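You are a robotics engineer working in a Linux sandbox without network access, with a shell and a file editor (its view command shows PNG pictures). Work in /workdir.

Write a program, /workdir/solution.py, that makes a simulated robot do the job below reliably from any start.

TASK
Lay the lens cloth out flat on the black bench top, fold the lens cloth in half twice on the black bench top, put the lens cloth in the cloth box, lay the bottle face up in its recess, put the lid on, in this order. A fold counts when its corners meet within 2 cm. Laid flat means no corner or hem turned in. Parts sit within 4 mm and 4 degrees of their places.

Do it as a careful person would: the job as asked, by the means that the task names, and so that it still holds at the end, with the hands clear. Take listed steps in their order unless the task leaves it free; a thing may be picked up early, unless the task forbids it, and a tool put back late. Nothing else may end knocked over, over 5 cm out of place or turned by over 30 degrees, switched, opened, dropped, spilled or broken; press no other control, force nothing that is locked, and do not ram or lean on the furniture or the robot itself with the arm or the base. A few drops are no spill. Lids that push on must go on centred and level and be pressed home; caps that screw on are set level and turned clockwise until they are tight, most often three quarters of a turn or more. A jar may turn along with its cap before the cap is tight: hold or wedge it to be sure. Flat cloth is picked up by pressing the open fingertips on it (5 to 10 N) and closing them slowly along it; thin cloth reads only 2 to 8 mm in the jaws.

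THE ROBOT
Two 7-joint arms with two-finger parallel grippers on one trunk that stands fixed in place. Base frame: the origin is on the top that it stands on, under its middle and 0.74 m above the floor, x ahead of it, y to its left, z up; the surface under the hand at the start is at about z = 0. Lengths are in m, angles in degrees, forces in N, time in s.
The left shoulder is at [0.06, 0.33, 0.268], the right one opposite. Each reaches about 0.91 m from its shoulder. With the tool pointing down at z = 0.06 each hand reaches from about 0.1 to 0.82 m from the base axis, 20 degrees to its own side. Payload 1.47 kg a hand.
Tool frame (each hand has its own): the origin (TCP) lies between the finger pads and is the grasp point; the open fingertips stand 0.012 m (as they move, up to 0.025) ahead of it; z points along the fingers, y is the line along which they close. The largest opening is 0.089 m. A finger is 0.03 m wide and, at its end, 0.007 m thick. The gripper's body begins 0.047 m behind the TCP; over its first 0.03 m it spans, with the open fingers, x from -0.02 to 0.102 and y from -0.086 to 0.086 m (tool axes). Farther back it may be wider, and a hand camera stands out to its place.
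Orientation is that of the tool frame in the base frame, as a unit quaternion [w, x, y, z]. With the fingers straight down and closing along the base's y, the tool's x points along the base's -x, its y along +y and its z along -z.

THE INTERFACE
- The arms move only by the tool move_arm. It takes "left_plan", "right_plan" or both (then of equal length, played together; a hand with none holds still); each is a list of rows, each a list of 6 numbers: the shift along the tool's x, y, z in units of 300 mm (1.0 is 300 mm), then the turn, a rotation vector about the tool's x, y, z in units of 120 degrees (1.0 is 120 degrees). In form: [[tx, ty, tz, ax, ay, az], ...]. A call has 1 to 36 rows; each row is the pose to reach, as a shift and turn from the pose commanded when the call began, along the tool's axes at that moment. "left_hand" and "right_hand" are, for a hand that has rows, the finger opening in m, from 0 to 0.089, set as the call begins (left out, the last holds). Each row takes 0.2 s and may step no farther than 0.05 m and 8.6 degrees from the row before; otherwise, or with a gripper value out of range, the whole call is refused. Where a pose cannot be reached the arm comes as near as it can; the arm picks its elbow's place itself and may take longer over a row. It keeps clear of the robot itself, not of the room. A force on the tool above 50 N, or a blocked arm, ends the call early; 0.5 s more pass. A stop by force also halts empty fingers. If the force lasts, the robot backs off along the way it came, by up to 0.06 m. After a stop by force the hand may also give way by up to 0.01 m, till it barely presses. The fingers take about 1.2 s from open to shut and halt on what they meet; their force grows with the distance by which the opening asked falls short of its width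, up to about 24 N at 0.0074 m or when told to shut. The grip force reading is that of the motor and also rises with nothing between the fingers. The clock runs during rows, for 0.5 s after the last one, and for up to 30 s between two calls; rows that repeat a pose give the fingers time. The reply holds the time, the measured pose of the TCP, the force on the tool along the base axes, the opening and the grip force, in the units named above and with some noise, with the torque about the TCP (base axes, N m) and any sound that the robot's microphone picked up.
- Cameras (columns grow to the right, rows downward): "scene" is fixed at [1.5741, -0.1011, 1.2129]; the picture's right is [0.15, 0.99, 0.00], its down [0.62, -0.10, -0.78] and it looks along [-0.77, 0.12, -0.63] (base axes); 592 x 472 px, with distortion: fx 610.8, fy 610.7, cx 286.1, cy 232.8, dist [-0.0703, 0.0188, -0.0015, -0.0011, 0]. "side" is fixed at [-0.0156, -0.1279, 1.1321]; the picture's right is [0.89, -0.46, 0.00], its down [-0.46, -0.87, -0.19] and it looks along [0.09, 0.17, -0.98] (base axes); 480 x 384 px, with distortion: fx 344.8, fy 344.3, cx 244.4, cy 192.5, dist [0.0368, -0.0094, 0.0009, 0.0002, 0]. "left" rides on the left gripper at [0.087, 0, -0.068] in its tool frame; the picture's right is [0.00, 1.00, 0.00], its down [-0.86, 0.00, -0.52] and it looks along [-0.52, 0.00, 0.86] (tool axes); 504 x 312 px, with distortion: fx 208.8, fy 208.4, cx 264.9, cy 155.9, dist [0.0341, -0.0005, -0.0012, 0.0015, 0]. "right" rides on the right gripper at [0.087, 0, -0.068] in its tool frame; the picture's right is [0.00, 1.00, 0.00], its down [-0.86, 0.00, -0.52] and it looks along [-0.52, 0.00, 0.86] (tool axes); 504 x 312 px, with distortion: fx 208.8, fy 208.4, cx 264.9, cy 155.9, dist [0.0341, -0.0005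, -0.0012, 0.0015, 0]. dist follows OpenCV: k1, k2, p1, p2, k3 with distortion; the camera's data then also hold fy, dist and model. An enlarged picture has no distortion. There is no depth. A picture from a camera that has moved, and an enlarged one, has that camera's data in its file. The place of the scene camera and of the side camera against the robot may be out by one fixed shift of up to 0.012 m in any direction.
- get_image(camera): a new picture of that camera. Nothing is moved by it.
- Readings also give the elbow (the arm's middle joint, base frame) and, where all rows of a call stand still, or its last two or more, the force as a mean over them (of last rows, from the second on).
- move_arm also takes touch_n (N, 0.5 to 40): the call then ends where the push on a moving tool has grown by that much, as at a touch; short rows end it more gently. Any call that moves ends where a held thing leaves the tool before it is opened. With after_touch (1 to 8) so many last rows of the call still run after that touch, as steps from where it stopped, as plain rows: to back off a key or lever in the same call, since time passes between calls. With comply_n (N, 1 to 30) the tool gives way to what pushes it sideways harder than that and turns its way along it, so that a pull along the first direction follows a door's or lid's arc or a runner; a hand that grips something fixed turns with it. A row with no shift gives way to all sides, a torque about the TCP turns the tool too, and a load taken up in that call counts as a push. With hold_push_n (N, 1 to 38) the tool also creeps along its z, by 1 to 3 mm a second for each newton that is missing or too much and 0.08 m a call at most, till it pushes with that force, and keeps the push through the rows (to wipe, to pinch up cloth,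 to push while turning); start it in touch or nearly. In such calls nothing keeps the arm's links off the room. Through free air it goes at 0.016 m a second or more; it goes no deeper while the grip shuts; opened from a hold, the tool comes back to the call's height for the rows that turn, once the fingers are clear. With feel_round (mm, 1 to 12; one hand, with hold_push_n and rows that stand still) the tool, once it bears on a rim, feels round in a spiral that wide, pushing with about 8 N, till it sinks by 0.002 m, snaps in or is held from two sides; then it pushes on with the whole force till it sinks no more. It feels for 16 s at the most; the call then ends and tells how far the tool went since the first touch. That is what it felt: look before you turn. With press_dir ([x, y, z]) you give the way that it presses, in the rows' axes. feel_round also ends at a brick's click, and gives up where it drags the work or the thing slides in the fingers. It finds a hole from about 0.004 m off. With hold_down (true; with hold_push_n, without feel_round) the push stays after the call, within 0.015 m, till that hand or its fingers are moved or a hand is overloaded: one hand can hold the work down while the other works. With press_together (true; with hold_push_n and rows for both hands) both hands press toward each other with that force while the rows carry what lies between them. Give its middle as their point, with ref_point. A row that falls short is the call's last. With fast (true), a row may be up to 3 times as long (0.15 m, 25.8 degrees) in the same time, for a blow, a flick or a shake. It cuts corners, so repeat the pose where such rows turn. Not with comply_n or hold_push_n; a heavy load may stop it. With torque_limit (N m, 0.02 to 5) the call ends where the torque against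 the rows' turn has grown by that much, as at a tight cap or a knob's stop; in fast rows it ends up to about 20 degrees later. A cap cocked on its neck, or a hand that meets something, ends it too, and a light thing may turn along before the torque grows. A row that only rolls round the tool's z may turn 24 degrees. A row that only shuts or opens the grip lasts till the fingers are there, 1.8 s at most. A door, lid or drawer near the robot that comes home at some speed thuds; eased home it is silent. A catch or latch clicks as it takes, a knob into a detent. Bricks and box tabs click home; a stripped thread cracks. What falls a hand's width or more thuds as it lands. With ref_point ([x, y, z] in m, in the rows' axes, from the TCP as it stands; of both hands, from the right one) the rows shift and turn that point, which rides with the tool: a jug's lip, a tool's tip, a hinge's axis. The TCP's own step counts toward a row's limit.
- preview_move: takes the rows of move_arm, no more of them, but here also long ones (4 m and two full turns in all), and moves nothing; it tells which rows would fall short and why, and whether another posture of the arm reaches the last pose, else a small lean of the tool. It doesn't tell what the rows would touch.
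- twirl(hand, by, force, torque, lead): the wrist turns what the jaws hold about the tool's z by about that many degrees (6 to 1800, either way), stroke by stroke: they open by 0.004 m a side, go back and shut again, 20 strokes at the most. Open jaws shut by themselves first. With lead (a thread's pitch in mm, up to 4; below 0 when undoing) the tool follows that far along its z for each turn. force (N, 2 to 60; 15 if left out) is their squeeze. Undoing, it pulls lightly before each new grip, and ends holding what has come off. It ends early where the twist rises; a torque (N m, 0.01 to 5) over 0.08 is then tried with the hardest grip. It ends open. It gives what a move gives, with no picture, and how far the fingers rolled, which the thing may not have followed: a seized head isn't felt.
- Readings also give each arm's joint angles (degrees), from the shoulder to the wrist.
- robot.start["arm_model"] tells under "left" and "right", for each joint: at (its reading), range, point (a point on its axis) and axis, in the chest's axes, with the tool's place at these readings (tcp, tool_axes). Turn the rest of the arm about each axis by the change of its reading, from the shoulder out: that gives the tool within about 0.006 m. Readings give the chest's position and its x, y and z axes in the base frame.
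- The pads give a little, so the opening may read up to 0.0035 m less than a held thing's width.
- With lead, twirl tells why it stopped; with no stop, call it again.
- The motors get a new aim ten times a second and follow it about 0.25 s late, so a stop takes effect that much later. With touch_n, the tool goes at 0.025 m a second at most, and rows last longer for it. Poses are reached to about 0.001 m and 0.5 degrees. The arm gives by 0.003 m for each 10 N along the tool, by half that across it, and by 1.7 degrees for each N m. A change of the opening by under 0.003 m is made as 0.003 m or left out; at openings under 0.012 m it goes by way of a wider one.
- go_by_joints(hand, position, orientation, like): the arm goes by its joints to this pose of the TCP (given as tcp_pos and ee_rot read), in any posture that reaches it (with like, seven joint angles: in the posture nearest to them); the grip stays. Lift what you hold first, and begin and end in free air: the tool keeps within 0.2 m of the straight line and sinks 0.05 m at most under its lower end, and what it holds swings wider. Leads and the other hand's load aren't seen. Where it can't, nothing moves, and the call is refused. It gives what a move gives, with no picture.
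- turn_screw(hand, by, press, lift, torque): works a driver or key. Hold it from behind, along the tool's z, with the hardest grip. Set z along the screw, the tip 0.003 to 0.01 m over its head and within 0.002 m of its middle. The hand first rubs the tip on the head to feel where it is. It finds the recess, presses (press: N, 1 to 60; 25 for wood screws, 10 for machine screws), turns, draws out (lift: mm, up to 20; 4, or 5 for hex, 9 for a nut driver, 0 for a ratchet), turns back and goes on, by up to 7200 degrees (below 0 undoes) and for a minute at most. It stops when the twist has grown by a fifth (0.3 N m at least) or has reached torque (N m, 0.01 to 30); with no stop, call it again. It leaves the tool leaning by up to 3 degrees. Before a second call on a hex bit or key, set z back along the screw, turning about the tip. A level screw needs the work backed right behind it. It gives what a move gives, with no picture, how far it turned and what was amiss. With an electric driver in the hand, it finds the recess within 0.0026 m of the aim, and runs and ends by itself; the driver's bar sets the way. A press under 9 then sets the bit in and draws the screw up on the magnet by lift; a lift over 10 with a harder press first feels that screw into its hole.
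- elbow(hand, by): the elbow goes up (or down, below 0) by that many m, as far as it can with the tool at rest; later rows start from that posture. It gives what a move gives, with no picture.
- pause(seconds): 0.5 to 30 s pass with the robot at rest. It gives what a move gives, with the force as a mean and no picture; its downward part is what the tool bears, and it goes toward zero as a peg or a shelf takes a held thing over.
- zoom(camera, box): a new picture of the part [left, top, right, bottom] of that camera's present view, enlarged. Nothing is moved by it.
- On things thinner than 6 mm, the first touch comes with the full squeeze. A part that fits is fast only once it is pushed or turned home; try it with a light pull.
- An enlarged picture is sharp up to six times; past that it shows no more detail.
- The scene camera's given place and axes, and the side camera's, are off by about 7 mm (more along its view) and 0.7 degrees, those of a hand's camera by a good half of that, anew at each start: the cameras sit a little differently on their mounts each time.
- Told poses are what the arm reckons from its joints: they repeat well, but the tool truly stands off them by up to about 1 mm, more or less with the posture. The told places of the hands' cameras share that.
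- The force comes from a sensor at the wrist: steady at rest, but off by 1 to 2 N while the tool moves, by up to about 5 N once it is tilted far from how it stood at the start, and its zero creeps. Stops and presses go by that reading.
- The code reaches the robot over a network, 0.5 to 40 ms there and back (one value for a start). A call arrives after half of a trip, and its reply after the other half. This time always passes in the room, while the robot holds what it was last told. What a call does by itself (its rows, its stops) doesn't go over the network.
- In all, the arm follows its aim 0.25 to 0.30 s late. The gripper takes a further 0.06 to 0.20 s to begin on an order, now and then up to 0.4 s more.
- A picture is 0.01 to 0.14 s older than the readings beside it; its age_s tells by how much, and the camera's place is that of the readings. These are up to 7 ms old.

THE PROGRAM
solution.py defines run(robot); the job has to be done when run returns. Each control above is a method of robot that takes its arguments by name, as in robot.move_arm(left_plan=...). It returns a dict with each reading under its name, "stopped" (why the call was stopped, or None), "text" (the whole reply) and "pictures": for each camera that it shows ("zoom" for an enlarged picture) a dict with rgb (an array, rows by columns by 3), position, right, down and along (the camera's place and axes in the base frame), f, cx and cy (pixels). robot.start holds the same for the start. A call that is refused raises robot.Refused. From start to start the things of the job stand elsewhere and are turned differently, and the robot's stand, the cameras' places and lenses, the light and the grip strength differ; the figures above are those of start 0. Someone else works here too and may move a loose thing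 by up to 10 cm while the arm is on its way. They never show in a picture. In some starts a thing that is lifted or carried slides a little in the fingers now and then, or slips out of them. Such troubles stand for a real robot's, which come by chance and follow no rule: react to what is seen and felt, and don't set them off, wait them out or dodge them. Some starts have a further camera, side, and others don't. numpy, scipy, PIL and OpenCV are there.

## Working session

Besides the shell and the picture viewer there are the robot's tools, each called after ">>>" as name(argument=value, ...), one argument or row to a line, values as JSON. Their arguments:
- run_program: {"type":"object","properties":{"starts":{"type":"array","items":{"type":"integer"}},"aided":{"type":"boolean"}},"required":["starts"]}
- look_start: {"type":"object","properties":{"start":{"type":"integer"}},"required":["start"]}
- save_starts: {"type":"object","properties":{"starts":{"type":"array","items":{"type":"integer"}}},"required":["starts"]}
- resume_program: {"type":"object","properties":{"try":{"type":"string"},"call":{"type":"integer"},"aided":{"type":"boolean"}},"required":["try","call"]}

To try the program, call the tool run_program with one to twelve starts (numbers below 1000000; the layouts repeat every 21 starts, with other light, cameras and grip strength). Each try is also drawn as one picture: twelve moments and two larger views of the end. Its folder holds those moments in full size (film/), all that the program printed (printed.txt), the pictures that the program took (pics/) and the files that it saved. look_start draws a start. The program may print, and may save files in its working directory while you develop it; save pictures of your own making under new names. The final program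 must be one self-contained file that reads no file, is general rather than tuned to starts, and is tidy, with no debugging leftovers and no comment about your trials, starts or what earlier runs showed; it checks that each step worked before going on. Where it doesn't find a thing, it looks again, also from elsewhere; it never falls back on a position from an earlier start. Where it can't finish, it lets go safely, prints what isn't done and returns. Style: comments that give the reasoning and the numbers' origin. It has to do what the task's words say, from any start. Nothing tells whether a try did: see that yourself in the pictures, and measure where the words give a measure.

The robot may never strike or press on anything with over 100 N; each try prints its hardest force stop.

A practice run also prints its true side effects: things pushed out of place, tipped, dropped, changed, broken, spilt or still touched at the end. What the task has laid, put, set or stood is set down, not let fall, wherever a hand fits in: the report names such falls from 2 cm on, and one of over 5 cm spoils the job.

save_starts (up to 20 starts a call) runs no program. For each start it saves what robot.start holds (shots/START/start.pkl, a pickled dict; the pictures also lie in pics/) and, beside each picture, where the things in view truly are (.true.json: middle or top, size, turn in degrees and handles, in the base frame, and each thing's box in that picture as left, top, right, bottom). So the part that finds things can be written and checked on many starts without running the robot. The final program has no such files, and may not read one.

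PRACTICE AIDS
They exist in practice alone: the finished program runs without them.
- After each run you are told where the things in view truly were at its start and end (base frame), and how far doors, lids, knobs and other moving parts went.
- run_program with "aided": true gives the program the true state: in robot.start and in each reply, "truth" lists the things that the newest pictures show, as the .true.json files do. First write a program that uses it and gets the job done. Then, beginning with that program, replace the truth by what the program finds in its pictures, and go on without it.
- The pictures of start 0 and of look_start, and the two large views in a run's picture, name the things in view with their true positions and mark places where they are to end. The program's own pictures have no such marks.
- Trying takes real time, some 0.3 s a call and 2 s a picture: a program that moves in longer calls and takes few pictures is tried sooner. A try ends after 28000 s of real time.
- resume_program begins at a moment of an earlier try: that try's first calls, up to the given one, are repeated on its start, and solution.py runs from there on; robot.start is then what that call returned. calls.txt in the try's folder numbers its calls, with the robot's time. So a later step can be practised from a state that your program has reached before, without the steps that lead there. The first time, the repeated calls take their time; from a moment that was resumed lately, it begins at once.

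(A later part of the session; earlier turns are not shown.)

>>> run_program(
  starts=[126,127,128,129,130,131,132,133,134,135,136,137],
  aided=false,
)

```text
start 126: the program ran to its end; ended at 728 s after 433 calls; force stops 0; side effects: none; picture: runs/074_start126/film.png
truly, at the start (base frame, m): lens cloth middle [0.198, 0.12, 0.018], its own corners [[0.213, 0.042, 0.001], [0.172, 0.126, 0.001], [0.149, 0.258, 0.001], [0.158, 0.145, 0.028]], 19% lying open; black bench top top [0.165, 0.13, 0.0], turned 90.0 degrees; cloth box top [0.343, 0.48, 0.004], turned 90.0 degrees; cleaner bottle middle [0.095, -0.173, 0.014], turned 38.0 degrees; box lid middle [0.348, -0.169, 0.019], turned 165.0 degrees; cloth box middle [0.305, 0.48, 0.025], turned 90.0 degrees
truly, at the end (base frame, m): lens cloth middle [0.347, 0.492, 0.01], its own corners [[0.414, 0.575, 0.01], [0.409, 0.574, 0.008], [0.413, 0.573, 0.007], [0.405, 0.572, 0.011]], 25% lying open; black bench top top [0.165, 0.13, 0.0], turned 90.0 degrees; cloth box top [0.344, 0.481, 0.004], turned 90.0 degrees; cleaner bottle middle [0.206, 0.484, 0.018], turned -90.0 degrees; box lid middle [0.306, 0.481, 0.061], turned 90.0 degrees; cloth box middle [0.306, 0.481, 0.025], turned 90.0 degrees; red tape gun middle [0.301, -0.743, 0.029], turned -175.0 degrees
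39 s: done with finding the things
64 s: done with making room
68 s: the cloth is 18% open, with a corner 295 mm out
164 s: the cloth is 53% open, with a corner 54 mm out
308 s: the cloth is 99% open, with a corner 34 mm out
427 s: the cloth lies flat
474 s: the cloth is folded once
535 s: the cloth is folded twice
592 s: done with laying out, folding and packing the cloth
663 s: done with packing the bottle
726 s: done with putting the lid on

start 127: the program ran to its end; ended at 767 s after 471 calls; force stops 0; side effects: none; picture: runs/074_start127/film.png
truly, at the start (base frame, m): lens cloth middle [0.234, -0.017, 0.021], its own corners [[0.276, -0.08, 0.001], [0.208, -0.026, 0.001], [0.163, 0.104, 0.001], [0.221, -0.018, 0.063]], 18% lying open; black bench top top [0.165, 0.03, 0.0], turned 90.0 degrees; cloth box top [0.343, 0.38, 0.004], turned 90.0 degrees; cleaner bottle middle [0.036, -0.148, 0.014], turned -133.0 degrees; box lid middle [0.333, -0.354, 0.019], turned -161.0 degrees; cloth box middle [0.305, 0.38, 0.025], turned 90.0 degrees
truly, at the end (base frame, m): lens cloth middle [0.342, 0.394, 0.008], its own corners [[0.424, 0.46, 0.009], [0.422, 0.456, 0.019], [0.42, 0.459, 0.021], [0.425, 0.462, 0.007]], 26% lying open; black bench top top [0.165, 0.03, 0.0], turned 90.0 degrees; cloth box top [0.345, 0.382, 0.004], turned 90.0 degrees; cleaner bottle middle [0.209, 0.38, 0.018], turned 90.0 degrees; box lid middle [0.308, 0.382, 0.061], turned -90.0 degrees; cloth box middle [0.307, 0.382, 0.025], turned 90.0 degrees; yellow test lead middle [0.373, 0.786, 0.003]
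36 s: done with finding the things
moving the lid: the lid is not in the fingers
74 s: done with making room
76 s: the cloth is 17% open, with a corner 299 mm out
181 s: the cloth is 65% open, with a corner 7 mm out
372 s: the cloth is 101% open, with a corner 41 mm out
477 s: the cloth lies flat
523 s: the cloth is folded once
584 s: the cloth is folded twice
636 s: done with laying out, folding and packing the cloth
708 s: done with packing the bottle
763 s: done with putting the lid on

start 128: the program ran to its end; ended at 816 s after 493 calls; force stops 0; side effects: none; picture: runs/074_start128/film.png
truly, at the start (base frame, m): lens cloth middle [0.244, 0.02, 0.02], its own corners [[0.269, -0.047, 0.001], [0.246, 0.034, 0.001], [0.214, 0.162, 0.001], [0.307, 0.046, 0.001]], 20% lying open; black bench top top [0.165, 0.03, 0.0], turned 90.0 degrees; cloth box top [0.343, 0.38, 0.004], turned 90.0 degrees; cleaner bottle middle [0.023, -0.206, 0.014], turned -93.0 degrees; box lid middle [0.331, -0.409, 0.019], turned 87.0 degrees; cloth box middle [0.305, 0.38, 0.025], turned 90.0 degrees
truly, at the end (base frame, m): lens cloth middle [0.347, 0.401, 0.008], its own corners [[0.433, 0.464, 0.009], [0.427, 0.468, 0.016], [0.422, 0.469, 0.016], [0.429, 0.469, 0.008]], 26% lying open; black bench top top [0.165, 0.03, 0.0], turned 90.0 degrees; cloth box top [0.345, 0.381, 0.004], turned 90.0 degrees; cleaner bottle middle [0.208, 0.383, 0.018], turned -90.0 degrees; box lid middle [0.307, 0.382, 0.061], turned 90.0 degrees; cloth box middle [0.307, 0.381, 0.025], turned 90.0 degrees; yellow test lead middle [0.373, 0.786, 0.003]
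36 s: done with finding the things
36 s: done with making room
42 s: the cloth is 19% open, with a corner 282 mm out
laying the cloth flat: there is too little cloth between the hands
205 s: the cloth is 29% open, with a corner 250 mm out
390 s: the cloth is 52% open, with a corner 16 mm out
511 s: the cloth lies flat
558 s: the cloth is folded once
619 s: the cloth is folded twice
672 s: done with laying out, folding and packing the cloth
741 s: done with packing the bottle
moving the lid: stopped in row 8 (right hand): the held thing left the tool; the commanded pose is now the measured one
813 s: done with putting the lid on

start 129: the program ran to its end; ended at 860 s after 490 calls; force stops 0; side effects: none; picture: runs/074_start129/film.png
truly, at the start (base frame, m): lens cloth middle [0.309, -0.167, 0.02], its own corners [[0.348, -0.232, 0.001], [0.278, -0.173, 0.011], [0.236, -0.047, 0.001], [0.305, -0.158, 0.071]], 19% lying open; black bench top top [0.165, -0.17, 0.0], turned 90.0 degrees; cloth box top [0.343, 0.18, 0.004], turned 90.0 degrees; cleaner bottle middle [0.108, -0.567, 0.014], turned 136.0 degrees; box lid middle [0.37, -0.488, 0.019], turned -172.0 degrees; cloth box middle [0.305, 0.18, 0.025], turned 90.0 degrees
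truly, at the end (base frame, m): lens cloth middle [0.348, 0.186, 0.012], its own corners [[0.429, 0.247, 0.008], [0.429, 0.248, 0.006], [0.429, 0.257, 0.006], [0.422, 0.247, 0.01]], 24% lying open; black bench top top [0.165, -0.17, 0.0], turned 90.0 degrees; cloth box top [0.346, 0.178, 0.004], turned 90.0 degrees; cleaner bottle middle [0.209, 0.176, 0.018], turned 90.0 degrees; box lid middle [0.308, 0.178, 0.061], turned -90.0 degrees; yellow test lead middle [0.373, 0.586, 0.003]; yellow lead plug middle [0.253, 0.564, 0.006], turned 90.0 degrees; yellow lead plug middle [0.253, 0.608, 0.006], turned 90.0 degrees; white test lead middle [0.373, 0.696, 0.003]; white lead plug middle [0.253, 0.674, 0.006], turned 90.0 degrees; cloth box middle [0.308, 0.179, 0.025], turned 90.0 degrees; white lead plug middle [0.253, 0.718, 0.006], turned 90.0 degrees
36 s: done with finding the things
62 s: done with making room
64 s: the cloth is 18% open, with a corner 304 mm out
178 s: the cloth is 47% open, with a corner 8 mm out
291 s: the cloth is 87% open, with a corner 36 mm out
465 s: the cloth is 100% open, with a corner 20 mm out
570 s: the cloth lies flat
617 s: the cloth is folded once
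680 s: the cloth is folded twice
734 s: done with laying out, folding and packing the cloth
803 s: done with packing the bottle
858 s: done with putting the lid on

start 130: the program ran to its end; ended at 840 s after 493 calls; force stops 0; side effects: none; picture: runs/074_start130/film.png
truly, at the start (base frame, m): lens cloth middle [0.32, 0.227, 0.02], its own corners [[0.337, 0.152, 0.001], [0.3, 0.224, 0.001], [0.263, 0.365, 0.001], [0.383, 0.222, 0.029]], 22% lying open; black bench top top [0.165, 0.18, 0.0], turned 90.0 degrees; cloth box top [0.343, 0.53, 0.004], turned 90.0 degrees; cleaner bottle middle [0.11, -0.093, 0.014], turned 126.0 degrees; box lid middle [0.317, -0.198, 0.019], turned -174.0 degrees; cloth box middle [0.305, 0.53, 0.025], turned 90.0 degrees
truly, at the end (base frame, m): lens cloth middle [0.338, 0.534, 0.009], its own corners [[0.41, 0.61, 0.011], [0.414, 0.609, 0.008], [0.415, 0.602, 0.008], [0.41, 0.61, 0.005]], 26% lying open; black bench top top [0.165, 0.18, 0.0], turned 90.0 degrees; cloth box top [0.344, 0.532, 0.004], turned 90.0 degrees; cleaner bottle middle [0.205, 0.529, 0.018], turned 90.0 degrees; box lid middle [0.307, 0.532, 0.061], turned -90.0 degrees; cloth box middle [0.306, 0.532, 0.025], turned 90.0 degrees; red tape gun middle [0.302, -0.693, 0.029], turned -175.0 degrees
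37 s: done with finding the things
moving the lid: the lid is not in the fingers
78 s: done with making room
80 s: the cloth is 21% open, with a corner 306 mm out
342 s: the cloth is 49% open, with a corner 32 mm out
527 s: the cloth lies flat
575 s: the cloth is folded once
637 s: the cloth is folded twice
694 s: done with laying out, folding and packing the cloth
moving the bottle: stopped (right hand): the held thing left the tool; the commanded pose is now the measured one
776 s: done with packing the bottle
837 s: done with putting the lid on

start 131: the program ran to its end; ended at 2472 s after 1541 calls; force stops 0; side effects: none; picture: runs/074_start131/film.png
truly, at the start (base frame, m): lens cloth middle [0.212, 0.088, 0.022], its own corners [[0.271, 0.034, 0.001], [0.192, 0.08, 0.001], [0.086, 0.146, 0.001], [0.159, 0.085, 0.005]], 20% lying open; black bench top top [0.165, 0.03, 0.0], turned 90.0 degrees; cloth box top [0.343, 0.38, 0.004], turned 90.0 degrees; cleaner bottle middle [0.127, -0.17, 0.014], turned -157.0 degrees; box lid middle [0.344, -0.381, 0.019], turned -168.0 degrees; cloth box middle [0.305, 0.38, 0.025], turned 90.0 degrees
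truly, at the end (base frame, m): lens cloth middle [0.43, 0.008, -0.01], its own corners [[0.519, -0.153, -0.075], [0.518, 0.151, -0.059], [0.295, 0.173, 0.01], [0.279, -0.138, 0.001]], 77% lying open; black bench top top [0.165, 0.03, 0.0], turned 90.0 degrees; cloth box top [0.343, 0.38, 0.004], turned 90.0 degrees; cleaner bottle middle [0.089, -0.169, 0.014], turned -100.0 degrees; box lid middle [0.386, -0.347, 0.019], turned -90.0 degrees; cloth box middle [0.305, 0.38, 0.025], turned 90.0 degrees; yellow test lead middle [0.373, 0.786, 0.003]
36 s: done with finding the things
85 s: done with making room
88 s: the cloth is 19% open, with a corner 295 mm out
305 s: the cloth is 57% open, with a corner 22 mm out
388 s: the cloth is 90% open, with a corner 22 mm out
482 s: the cloth is 98% open, with a corner 31 mm out
608 s: the cloth is 98% open, with a corner 30 mm out
730 s: the cloth is 99% open, with a corner 32 mm out
814 s: the cloth is 99% open, with a corner 25 mm out
941 s: the cloth is 99% open, with a corner 28 mm out
1058 s: the cloth lies flat
folding the cloth: a corner of the top layer is turned in
1108 s: the cloth is 52% open, with a corner 156 mm out
1206 s: the cloth is 55% open, with a corner 78 mm out
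1392 s: the cloth is 98% open, with a corner 32 mm out
1567 s: the cloth is 99% open, with a corner 17 mm out
1776 s: the cloth is 99% open, with a corner 22 mm out
1960 s: the cloth is 99% open, with a corner 19 mm out
2055 s: the cloth lies flat
folding the cloth: a corner of the top layer is turned in
2108 s: the cloth is 52% open, with a corner 162 mm out
2211 s: the cloth is 47% open, with a corner 65 mm out
2398 s: the cloth is 99% open, with a corner 8 mm out
Stopped: the cloth would not lie flat. Not done: laying out, folding and packing the cloth; packing the bottle; putting the lid on.

start 132: the program ran to its end; ended at 2416 s after 1482 calls; force stops 0; side effects: lens cloth on the floor; picture: runs/074_start132/film.png
truly, at the start (base frame, m): lens cloth middle [0.273, 0.23, 0.021], its own corners [[0.326, 0.176, 0.001], [0.271, 0.2, 0.001], [0.196, 0.344, 0.001], [0.317, 0.267, 0.006]], 19% lying open; black bench top top [0.165, 0.18, 0.0], turned 90.0 degrees; cloth box top [0.343, 0.53, 0.004], turned 90.0 degrees; cleaner bottle middle [0.152, -0.027, 0.014], turned -43.0 degrees; box lid middle [0.375, -0.14, 0.019], turned 179.0 degrees; cloth box middle [0.305, 0.53, 0.025], turned 90.0 degrees
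truly, at the end (base frame, m): lens cloth middle [0.493, 0.068, -0.733], its own corners [[0.604, 0.252, -0.736], [0.346, 0.131, -0.737], [0.451, -0.12, -0.731], [0.513, -0.014, -0.739]], 67% lying open; black bench top top [0.165, 0.18, 0.0], turned 90.0 degrees; cloth box top [0.343, 0.53, 0.004], turned 90.0 degrees; cleaner bottle middle [0.098, -0.116, 0.014], turned 80.0 degrees; box lid middle [0.385, -0.348, 0.019], turned 90.0 degrees; cloth box middle [0.305, 0.53, 0.025], turned 90.0 degrees; red tape gun middle [0.302, -0.693, 0.029], turned -175.0 degrees
truly, parts that move: sample carton right top flap turns from 90 (shut) to 0 (open) degrees: -0 at the start, -0 to -0 on the way, -0 at the end; sample carton back top flap turns from 90 (shut) to 0 (open) degrees: 0 at the start, 0 to 0 on the way, 0 at the end; sample carton right wall turns from 90 (shut) to 0 (open) degrees: 2 at the start, 2 to 2 on the way, 2 at the end; sample carton back wall turns from 90 (shut) to 0 (open) degrees: 178 at the start, 178 to 178 on the way, 178 at the end; sample carton right bottom flap turns from 90 (shut) to 0 (open) degrees: -0 at the start, -0 to -0 on the way, -0 at the end; sample carton back bottom flap turns from 90 (shut) to 0 (open) degrees: 0 at the start, 0 to 0 on the way, 0 at the end
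cloth flat: the cloth is not to be seen
looking for the cloth: the cloth is not in view
looking for the cloth: the cloth is not in view
looking for the cloth: the cloth is not in view
looking for the cloth: the cloth is not in view
looking for the cloth: the cloth is not in view
laying the cloth flat: the cloth is not to be seen
looking for the cloth: the cloth is not in view
looking for the cloth: the cloth is not in view
looking for the cloth: the cloth is not in view
looking for the cloth: the cloth is not in view
looking for the cloth: the cloth is not in view
laying the cloth flat: the cloth is not to be seen
looking for the cloth: the cloth is not in view
looking for the cloth: the cloth is not in view
looking for the cloth: the cloth is not in view
looking for the cloth: the cloth is not in view
looking for the cloth: the cloth is not in view
laying the cloth flat: the cloth is not to be seen
looking for the cloth: the cloth is not in view
looking for the cloth: the cloth is not in view
looking for the cloth: the cloth is not in view
looking for the cloth: the cloth is not in view
looking for the cloth: the cloth is not in view
laying the cloth flat: the cloth is not to be seen
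looking for the cloth: the cloth is not in view
looking for the cloth: the cloth is not in view
looking for the cloth: the cloth is not in view
looking for the cloth: the cloth is not in view
looking for the cloth: the cloth is not in view
laying the cloth flat: the cloth is not to be seen
looking for the cloth: the cloth is not in view
looking for the cloth: the cloth is not in view
looking for the cloth: the cloth is not in view
looking for the cloth: the cloth is not in view
looking for the cloth: the cloth is not in view
laying the cloth flat: the cloth is not to be seen
looking for the cloth: the cloth is not in view
looking for the cloth: the cloth is not in view
looking for the cloth: the cloth is not in view
looking for the cloth: the cloth is not in view
looking for the cloth: the cloth is not in view
laying the cloth flat: the cloth is not to be seen
looking for the cloth: the cloth is not in view
looking for the cloth: the cloth is not in view
looking for the cloth: the cloth is not in view
looking for the cloth: the cloth is not in view
looking for the cloth: the cloth is not in view
laying the cloth flat: the cloth is not to be seen
Stopped: the cloth would not lie flat. Not done: laying out, folding and packing the cloth; packing the bottle; putting the lid on.

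start 133: the program ran to its end; ended at 827 s after 474 calls; force stops 0; side effects: none; picture: runs/074_start133/film.png
truly, at the start (base frame, m): lens cloth middle [0.247, -0.172, 0.018], its own corners [[0.288, -0.225, 0.001], [0.217, -0.185, 0.002], [0.144, -0.077, 0.001], [0.309, -0.113, 0.001]], 23% lying open; black bench top top [0.165, -0.17, 0.0], turned 90.0 degrees; cloth box top [0.343, 0.18, 0.004], turned 90.0 degrees; cleaner bottle middle [0.08, -0.568, 0.014], turned -36.0 degrees; box lid middle [0.346, -0.543, 0.019], turned 18.0 degrees; cloth box middle [0.305, 0.18, 0.025], turned 90.0 degrees
truly, at the end (base frame, m): lens cloth middle [0.349, 0.195, 0.01], its own corners [[0.42, 0.277, 0.005], [0.419, 0.273, 0.007], [0.415, 0.275, 0.009], [0.407, 0.274, 0.015]], 25% lying open; black bench top top [0.165, -0.17, 0.0], turned 90.0 degrees; cloth box top [0.345, 0.179, 0.004], turned 90.0 degrees; cleaner bottle middle [0.206, 0.178, 0.018], turned 90.0 degrees; box lid middle [0.307, 0.178, 0.061], turned 90.0 degrees; yellow lead plug middle [0.253, 0.564, 0.006], turned 90.0 degrees; cloth box middle [0.307, 0.179, 0.025], turned 90.0 degrees
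41 s: done with finding the things
41 s: done with making room
44 s: the cloth is 25% open, with a corner 271 mm out
231 s: the cloth is 48% open, with a corner 9 mm out
330 s: the cloth is 84% open, with a corner 15 mm out
427 s: the cloth is 84% open, with a corner 10 mm out
550 s: the cloth lies flat
595 s: the cloth is folded once
655 s: the cloth is folded twice
708 s: done with laying out, folding and packing the cloth
770 s: done with packing the bottle
825 s: done with putting the lid on

start 134: the program ran to its end; ended at 591 s after 369 calls; force stops 0; side effects: none; picture: runs/074_start134/film.png
truly, at the start (base frame, m): lens cloth middle [0.247, 0.066, 0.02], its own corners [[0.284, 0.002, 0.001], [0.22, 0.058, 0.001], [0.178, 0.186, 0.001], [0.187, 0.1, 0.001]], 18% lying open; black bench top top [0.165, 0.03, 0.0], turned 90.0 degrees; cloth box top [0.343, 0.38, 0.004], turned 90.0 degrees; cleaner bottle middle [0.031, -0.193, 0.014], turned 150.0 degrees; box lid middle [0.297, -0.289, 0.019], turned 1.0 degrees; cloth box middle [0.305, 0.38, 0.025], turned 90.0 degrees
truly, at the end (base frame, m): lens cloth middle [0.335, 0.395, 0.008], its own corners [[0.42, 0.461, 0.011], [0.415, 0.46, 0.007], [0.418, 0.462, 0.005], [0.411, 0.461, 0.013]], 26% lying open; black bench top top [0.165, 0.03, 0.0], turned 90.0 degrees; cloth box top [0.342, 0.382, 0.004], turned 90.0 degrees; cleaner bottle middle [0.203, 0.38, 0.018], turned 90.0 degrees; box lid middle [0.304, 0.382, 0.061], turned 90.0 degrees; cloth box middle [0.304, 0.382, 0.025], turned 90.0 degrees; yellow test lead middle [0.373, 0.786, 0.003]; yellow lead plug middle [0.253, 0.764, 0.006], turned 90.0 degrees
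38 s: done with finding the things
63 s: done with making room
66 s: the cloth is 17% open, with a corner 319 mm out
laying the cloth flat: stopped in row 18 (left hand): the held thing left the tool; the commanded pose is now the measured one
99 s: the cloth is 26% open, with a corner 285 mm out
173 s: the cloth is 50% open, with a corner 50 mm out
296 s: the cloth lies flat
338 s: the cloth is folded once
399 s: the cloth is folded twice
452 s: done with laying out, folding and packing the cloth
518 s: done with packing the bottle
moving the lid: the lid is not in the fingers
588 s: done with putting the lid on

start 135: the program ran to its end; ended at 719 s after 411 calls; force stops 0; side effects: none; picture: runs/074_start135/film.png
truly, at the start (base frame, m): lens cloth middle [0.243, -0.029, 0.022], its own corners [[0.291, -0.098, 0.001], [0.223, -0.034, 0.001], [0.171, 0.092, 0.001], [0.174, -0.012, 0.001]], 18% lying open; black bench top top [0.165, -0.07, 0.0], turned 90.0 degrees; cloth box top [0.343, 0.28, 0.004], turned 90.0 degrees; cleaner bottle middle [0.175, -0.522, 0.014], turned -88.0 degrees; box lid middle [0.367, -0.333, 0.019], turned 13.0 degrees; cloth box middle [0.305, 0.28, 0.025], turned 90.0 degrees; red tape gun middle [0.302, -0.943, 0.029], turned -175.0 degrees
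truly, at the end (base frame, m): lens cloth middle [0.344, 0.287, 0.008], its own corners [[0.427, 0.355, 0.015], [0.424, 0.348, 0.011], [0.423, 0.355, 0.005], [0.423, 0.355, 0.015]], 26% lying open; black bench top top [0.165, -0.07, 0.0], turned 90.0 degrees; cloth box top [0.345, 0.279, 0.004], turned 90.0 degrees; cleaner bottle middle [0.207, 0.28, 0.018], turned -90.0 degrees; box lid middle [0.308, 0.279, 0.061], turned 90.0 degrees; cloth box middle [0.307, 0.279, 0.025], turned 90.0 degrees; yellow test lead middle [0.373, 0.686, 0.003]; white test lead middle [0.373, 0.796, 0.003]; white lead plug middle [0.253, 0.774, 0.006], turned 90.0 degrees
35 s: done with finding the things
60 s: done with making room
62 s: the cloth is 18% open, with a corner 308 mm out
176 s: the cloth is 42% open, with a corner 40 mm out
282 s: the cloth is 73% open, with a corner 42 mm out
402 s: the cloth lies flat
455 s: the cloth is folded once
516 s: the cloth is folded twice
570 s: done with laying out, folding and packing the cloth
moving the bottle: stopped in row 6 (right hand): the held thing left the tool; the commanded pose is now the measured one
655 s: done with packing the bottle
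716 s: done with putting the lid on

start 136: the program ran to its end; ended at 710 s after 413 calls; force stops 0; side effects: none; picture: runs/074_start136/film.png
truly, at the start (base frame, m): lens cloth middle [0.189, -0.127, 0.021], its own corners [[0.215, -0.195, 0.001], [0.161, -0.121, 0.001], [0.132, 0.012, 0.001], [0.191, -0.139, 0.07]], 20% lying open; black bench top top [0.165, -0.17, 0.0], turned 90.0 degrees; cloth box top [0.343, 0.18, 0.004], turned 90.0 degrees; cleaner bottle middle [-0.013, -0.487, 0.014], turned 101.0 degrees; box lid middle [0.288, -0.511, 0.019], turned 0.0 degrees; cloth box middle [0.305, 0.18, 0.025], turned 90.0 degrees
truly, at the end (base frame, m): lens cloth middle [0.345, 0.184, 0.008], its own corners [[0.423, 0.264, 0.006], [0.421, 0.249, 0.012], [0.426, 0.248, 0.011], [0.421, 0.259, 0.01]], 27% lying open; black bench top top [0.165, -0.17, 0.0], turned 90.0 degrees; cloth box top [0.346, 0.18, 0.004], turned 90.0 degrees; cleaner bottle middle [0.208, 0.178, 0.018], turned -90.0 degrees; box lid middle [0.308, 0.18, 0.061], turned -90.0 degrees; yellow test lead middle [0.373, 0.586, 0.003]; yellow lead plug middle [0.253, 0.564, 0.006], turned 90.0 degrees; yellow lead plug middle [0.253, 0.608, 0.006], turned 90.0 degrees; white test lead middle [0.373, 0.696, 0.003]; white lead plug middle [0.253, 0.674, 0.006], turned 90.0 degrees; cloth box middle [0.308, 0.18, 0.025], turned 90.0 degrees; white lead plug middle [0.253, 0.718, 0.006], turned 90.0 degrees
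37 s: done with finding the things
37 s: done with making room
42 s: the cloth is 20% open, with a corner 295 mm out
242 s: the cloth is 41% open, with a corner 36 mm out
398 s: the cloth lies flat
441 s: the cloth is folded once
501 s: the cloth is folded twice
554 s: done with laying out, folding and packing the cloth
placing the bottle: the fingers met something above the bottle
649 s: done with packing the bottle
707 s: done with putting the lid on

start 137: the program ran to its end; ended at 1087 s after 632 calls; force stops 0; side effects: none; picture: runs/074_start137/film.png
truly, at the start (base frame, m): lens cloth middle [0.225, 0.092, 0.022], its own corners [[0.242, 0.032, 0.001], [0.194, 0.084, 0.001], [0.18, 0.239, 0.003], [0.233, 0.075, 0.064]], 19% lying open; black bench top top [0.165, 0.08, 0.0], turned 90.0 degrees; cloth box top [0.343, 0.43, 0.004], turned 90.0 degrees; cleaner bottle middle [0.201, -0.237, 0.014], turned -91.0 degrees; box lid middle [0.372, -0.255, 0.019], turned 177.0 degrees; cloth box middle [0.305, 0.43, 0.025], turned 90.0 degrees
truly, at the end (base frame, m): lens cloth middle [0.34, 0.44, 0.01], its own corners [[0.413, 0.51, 0.015], [0.418, 0.512, 0.011], [0.414, 0.508, 0.01], [0.416, 0.512, 0.015]], 25% lying open; black bench top top [0.165, 0.08, 0.0], turned 90.0 degrees; cloth box top [0.345, 0.431, 0.004], turned 90.0 degrees; cleaner bottle middle [0.208, 0.432, 0.018], turned -90.0 degrees; box lid middle [0.308, 0.432, 0.061], turned 90.0 degrees; cloth box middle [0.307, 0.431, 0.025], turned 90.0 degrees; red tape gun middle [0.302, -0.793, 0.029], turned -175.0 degrees
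38 s: done with finding the things
90 s: done with making room
94 s: the cloth is 18% open, with a corner 283 mm out
200 s: the cloth is 44% open, with a corner 26 mm out
310 s: the cloth is 75% open, with a corner 49 mm out
431 s: the cloth lies flat
folding the cloth: the fold's outline is 14 mm out
483 s: the cloth is 52% open, with a corner 158 mm out
672 s: the cloth is 42% open, with a corner 174 mm out
809 s: the cloth lies flat
847 s: the cloth is folded once
907 s: the cloth is folded twice
961 s: done with laying out, folding and packing the cloth
1026 s: done with packing the bottle
1085 s: done with putting the lid on
```

```bash
cd /workdir; cp -r src bak/src_074; wc -l src/*.py; head -c 5000 runs/074_start132/printed.txt; echo ------; cat runs/074_start131/printed.txt | head -120
```

```text
   132 src/10_geometry.py
   410 src/20_arm.py
   326 src/30_sight.py
    88 src/40_cloth.py
   235 src/50_rigid.py
   600 src/60_job.py
   233 src/70_fold.py
    16 src/80_run.py
  2040 total
37 s: done with finding the things
moving the bottle: stopped in row 6 (right hand): the held thing left the tool; the commanded pose is now the measured one
moving the lid: stopped in row 5 (right hand): the held thing left the tool; the commanded pose is now the measured one
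124 s: done with making room
126 s: the cloth is 17% open, with a corner 309 mm out
laying the cloth flat: there is too little cloth between the hands
351 s: the cloth is 51% open, with a corner 59 mm out
looking for the cloth: the cloth is not in view
looking for the cloth: the cloth is not in view
looking for the cloth: the cloth is not in view
looking for the cloth: the cloth is not in view
looking for the cloth: the cloth is not in view
laying the cloth flat: the cloth is not to be seen
looking for the cloth: the cloth is not in view
looking for the cloth: the cloth is not in view
looking for the cloth: the cloth is not in view
looking for the cloth: the cloth is not in view
looking for the cloth: the cloth is not in view
laying the cloth flat: the cloth is not to be seen
looking for the cloth: the cloth is not in view
looking for the cloth: the cloth is not in view
looking for the cloth: the cloth is not in view
looking for the cloth: the cloth is not in view
looking for the cloth: the cloth is not in view
laying the cloth flat: the cloth is not to be seen
looking for the cloth: the cloth is not in view
looking for the cloth: the cloth is not in view
looking for the cloth: the cloth is not in view
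looking for the cloth: the cloth is not in view
looking for the cloth: the cloth is not in view
laying the cloth flat: the cloth is not to be seen
looking for the cloth: the cloth is not in view
looking for the cloth: the cloth is not in view
looking for the cloth: the cloth is not in view
looking for the cloth: the cloth is not in view
looking for the cloth: the cloth is not in view
laying the cloth flat: the cloth is not to be seen
looking for the cloth: the cloth is not in view
looking for the cloth: the cloth is not in view
looking for the cloth: the cloth is not in view
looking for the cloth: the cloth is not in view
looking for the cloth: the cloth is not in view
laying the cloth flat: the cloth is not to be seen
looking for the cloth: the cloth is not in view
looking for the cloth: the cloth is not in view
looking for the cloth: the cloth is not in view
looking for the cloth: the cloth is not in view
looking for the cloth: the cloth is not in view
laying the cloth flat: the cloth is not to be seen
looking for the cloth: the cloth is not in view
looking for the cloth: the cloth is not in view
looking for the cloth: the cloth is not in view
looking for the cloth: the cloth is not in view
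looking for the cloth: the cloth is not in view
laying the cloth flat: the cloth is not to be seen
looking for the cloth: the cloth is not in view
looking for the cloth: the cloth is not in view
looking for the cloth: the cloth is not in view
looking for the cloth: the cloth is not in view
looking for the cloth: the cloth is not in view
laying the cloth flat: the cloth is not to be seen
looking for the cloth: the cloth is not in view
looking for the cloth: the cloth is not in view
looking for the cloth: the cloth is not in view
looking for the cloth: the cloth is not in view
looking for the cloth: the cloth is not in view
laying the cloth flat: the cloth is not to be seen
looking for the cloth: the cloth is not in view
looking for the cloth: the cloth is not in view
looking for the cloth: the cloth is not in view
looking for the cloth: the cloth is not in view
looking for the cloth: the cloth is not in view
laying the cloth flat: the cloth is not to be seen
looking for the cloth: the cloth is not in view
looking for the cloth: the cloth is not in view
looking for the cloth: the cloth is not in view
looking for the cloth: the cloth is not in view
looking for the cloth: the cloth is not in view
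laying the cloth flat: the cloth is not to be seen
looking for the cloth: the cloth is not in view
looking for the cloth: the cloth is not in view
looking for the cloth: the cloth is not in view
looking for the cloth: the cloth is not in view
looking for the cloth: the cloth is not in view
laying the cloth flat: the cloth is not to be seen
looking for the cloth: the cloth is not in view
looking for the cloth: the cloth is not in view
looking for the cloth: the cloth is not in view
looking for the cloth: the cloth is not in view
looking for the cloth: the cloth is not in view
laying the cloth flat: the cloth is not to be seen
looking for the cloth: the cloth is not in view
looking for the cloth: the cloth is not in view
looking for the cloth: the cloth is not in view
looking for the cloth: the cloth is not in view
looking for the cloth: the cloth is not in view
laying the cloth flat: the cloth is not to be seen
looking for the cloth: the cloth is not in view
looking for the cloth: the cloth is not in view
looking for the cloth: the cloth is not in view
looking ------
36 s: done with finding the things
85 s: done with making room
88 s: the cloth is 19% open, with a corner 295 mm out
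305 s: the cloth is 57% open, with a corner 22 mm out
388 s: the cloth is 90% open, with a corner 22 mm out
482 s: the cloth is 98% open, with a corner 31 mm out
608 s: the cloth is 98% open, with a corner 30 mm out
730 s: the cloth is 99% open, with a corner 32 mm out
814 s: the cloth is 99% open, with a corner 25 mm out
941 s: the cloth is 99% open, with a corner 28 mm out
1058 s: the cloth lies flat
folding the cloth: a corner of the top layer is turned in
1108 s: the cloth is 52% open, with a corner 156 mm out
1206 s: the cloth is 55% open, with a corner 78 mm out
1392 s: the cloth is 98% open, with a corner 32 mm out
1567 s: the cloth is 99% open, with a corner 17 mm out
1776 s: the cloth is 99% open, with a corner 22 mm out
1960 s: the cloth is 99% open, with a corner 19 mm out
2055 s: the cloth lies flat
folding the cloth: a corner of the top layer is turned in
2108 s: the cloth is 52% open, with a corner 162 mm out
2211 s: the cloth is 47% open, with a corner 65 mm out
2398 s: the cloth is 99% open, with a corner 8 mm out
Stopped: the cloth would not lie flat. Not done: laying out, folding and packing the cloth; packing the bottle; putting the lid on.
```

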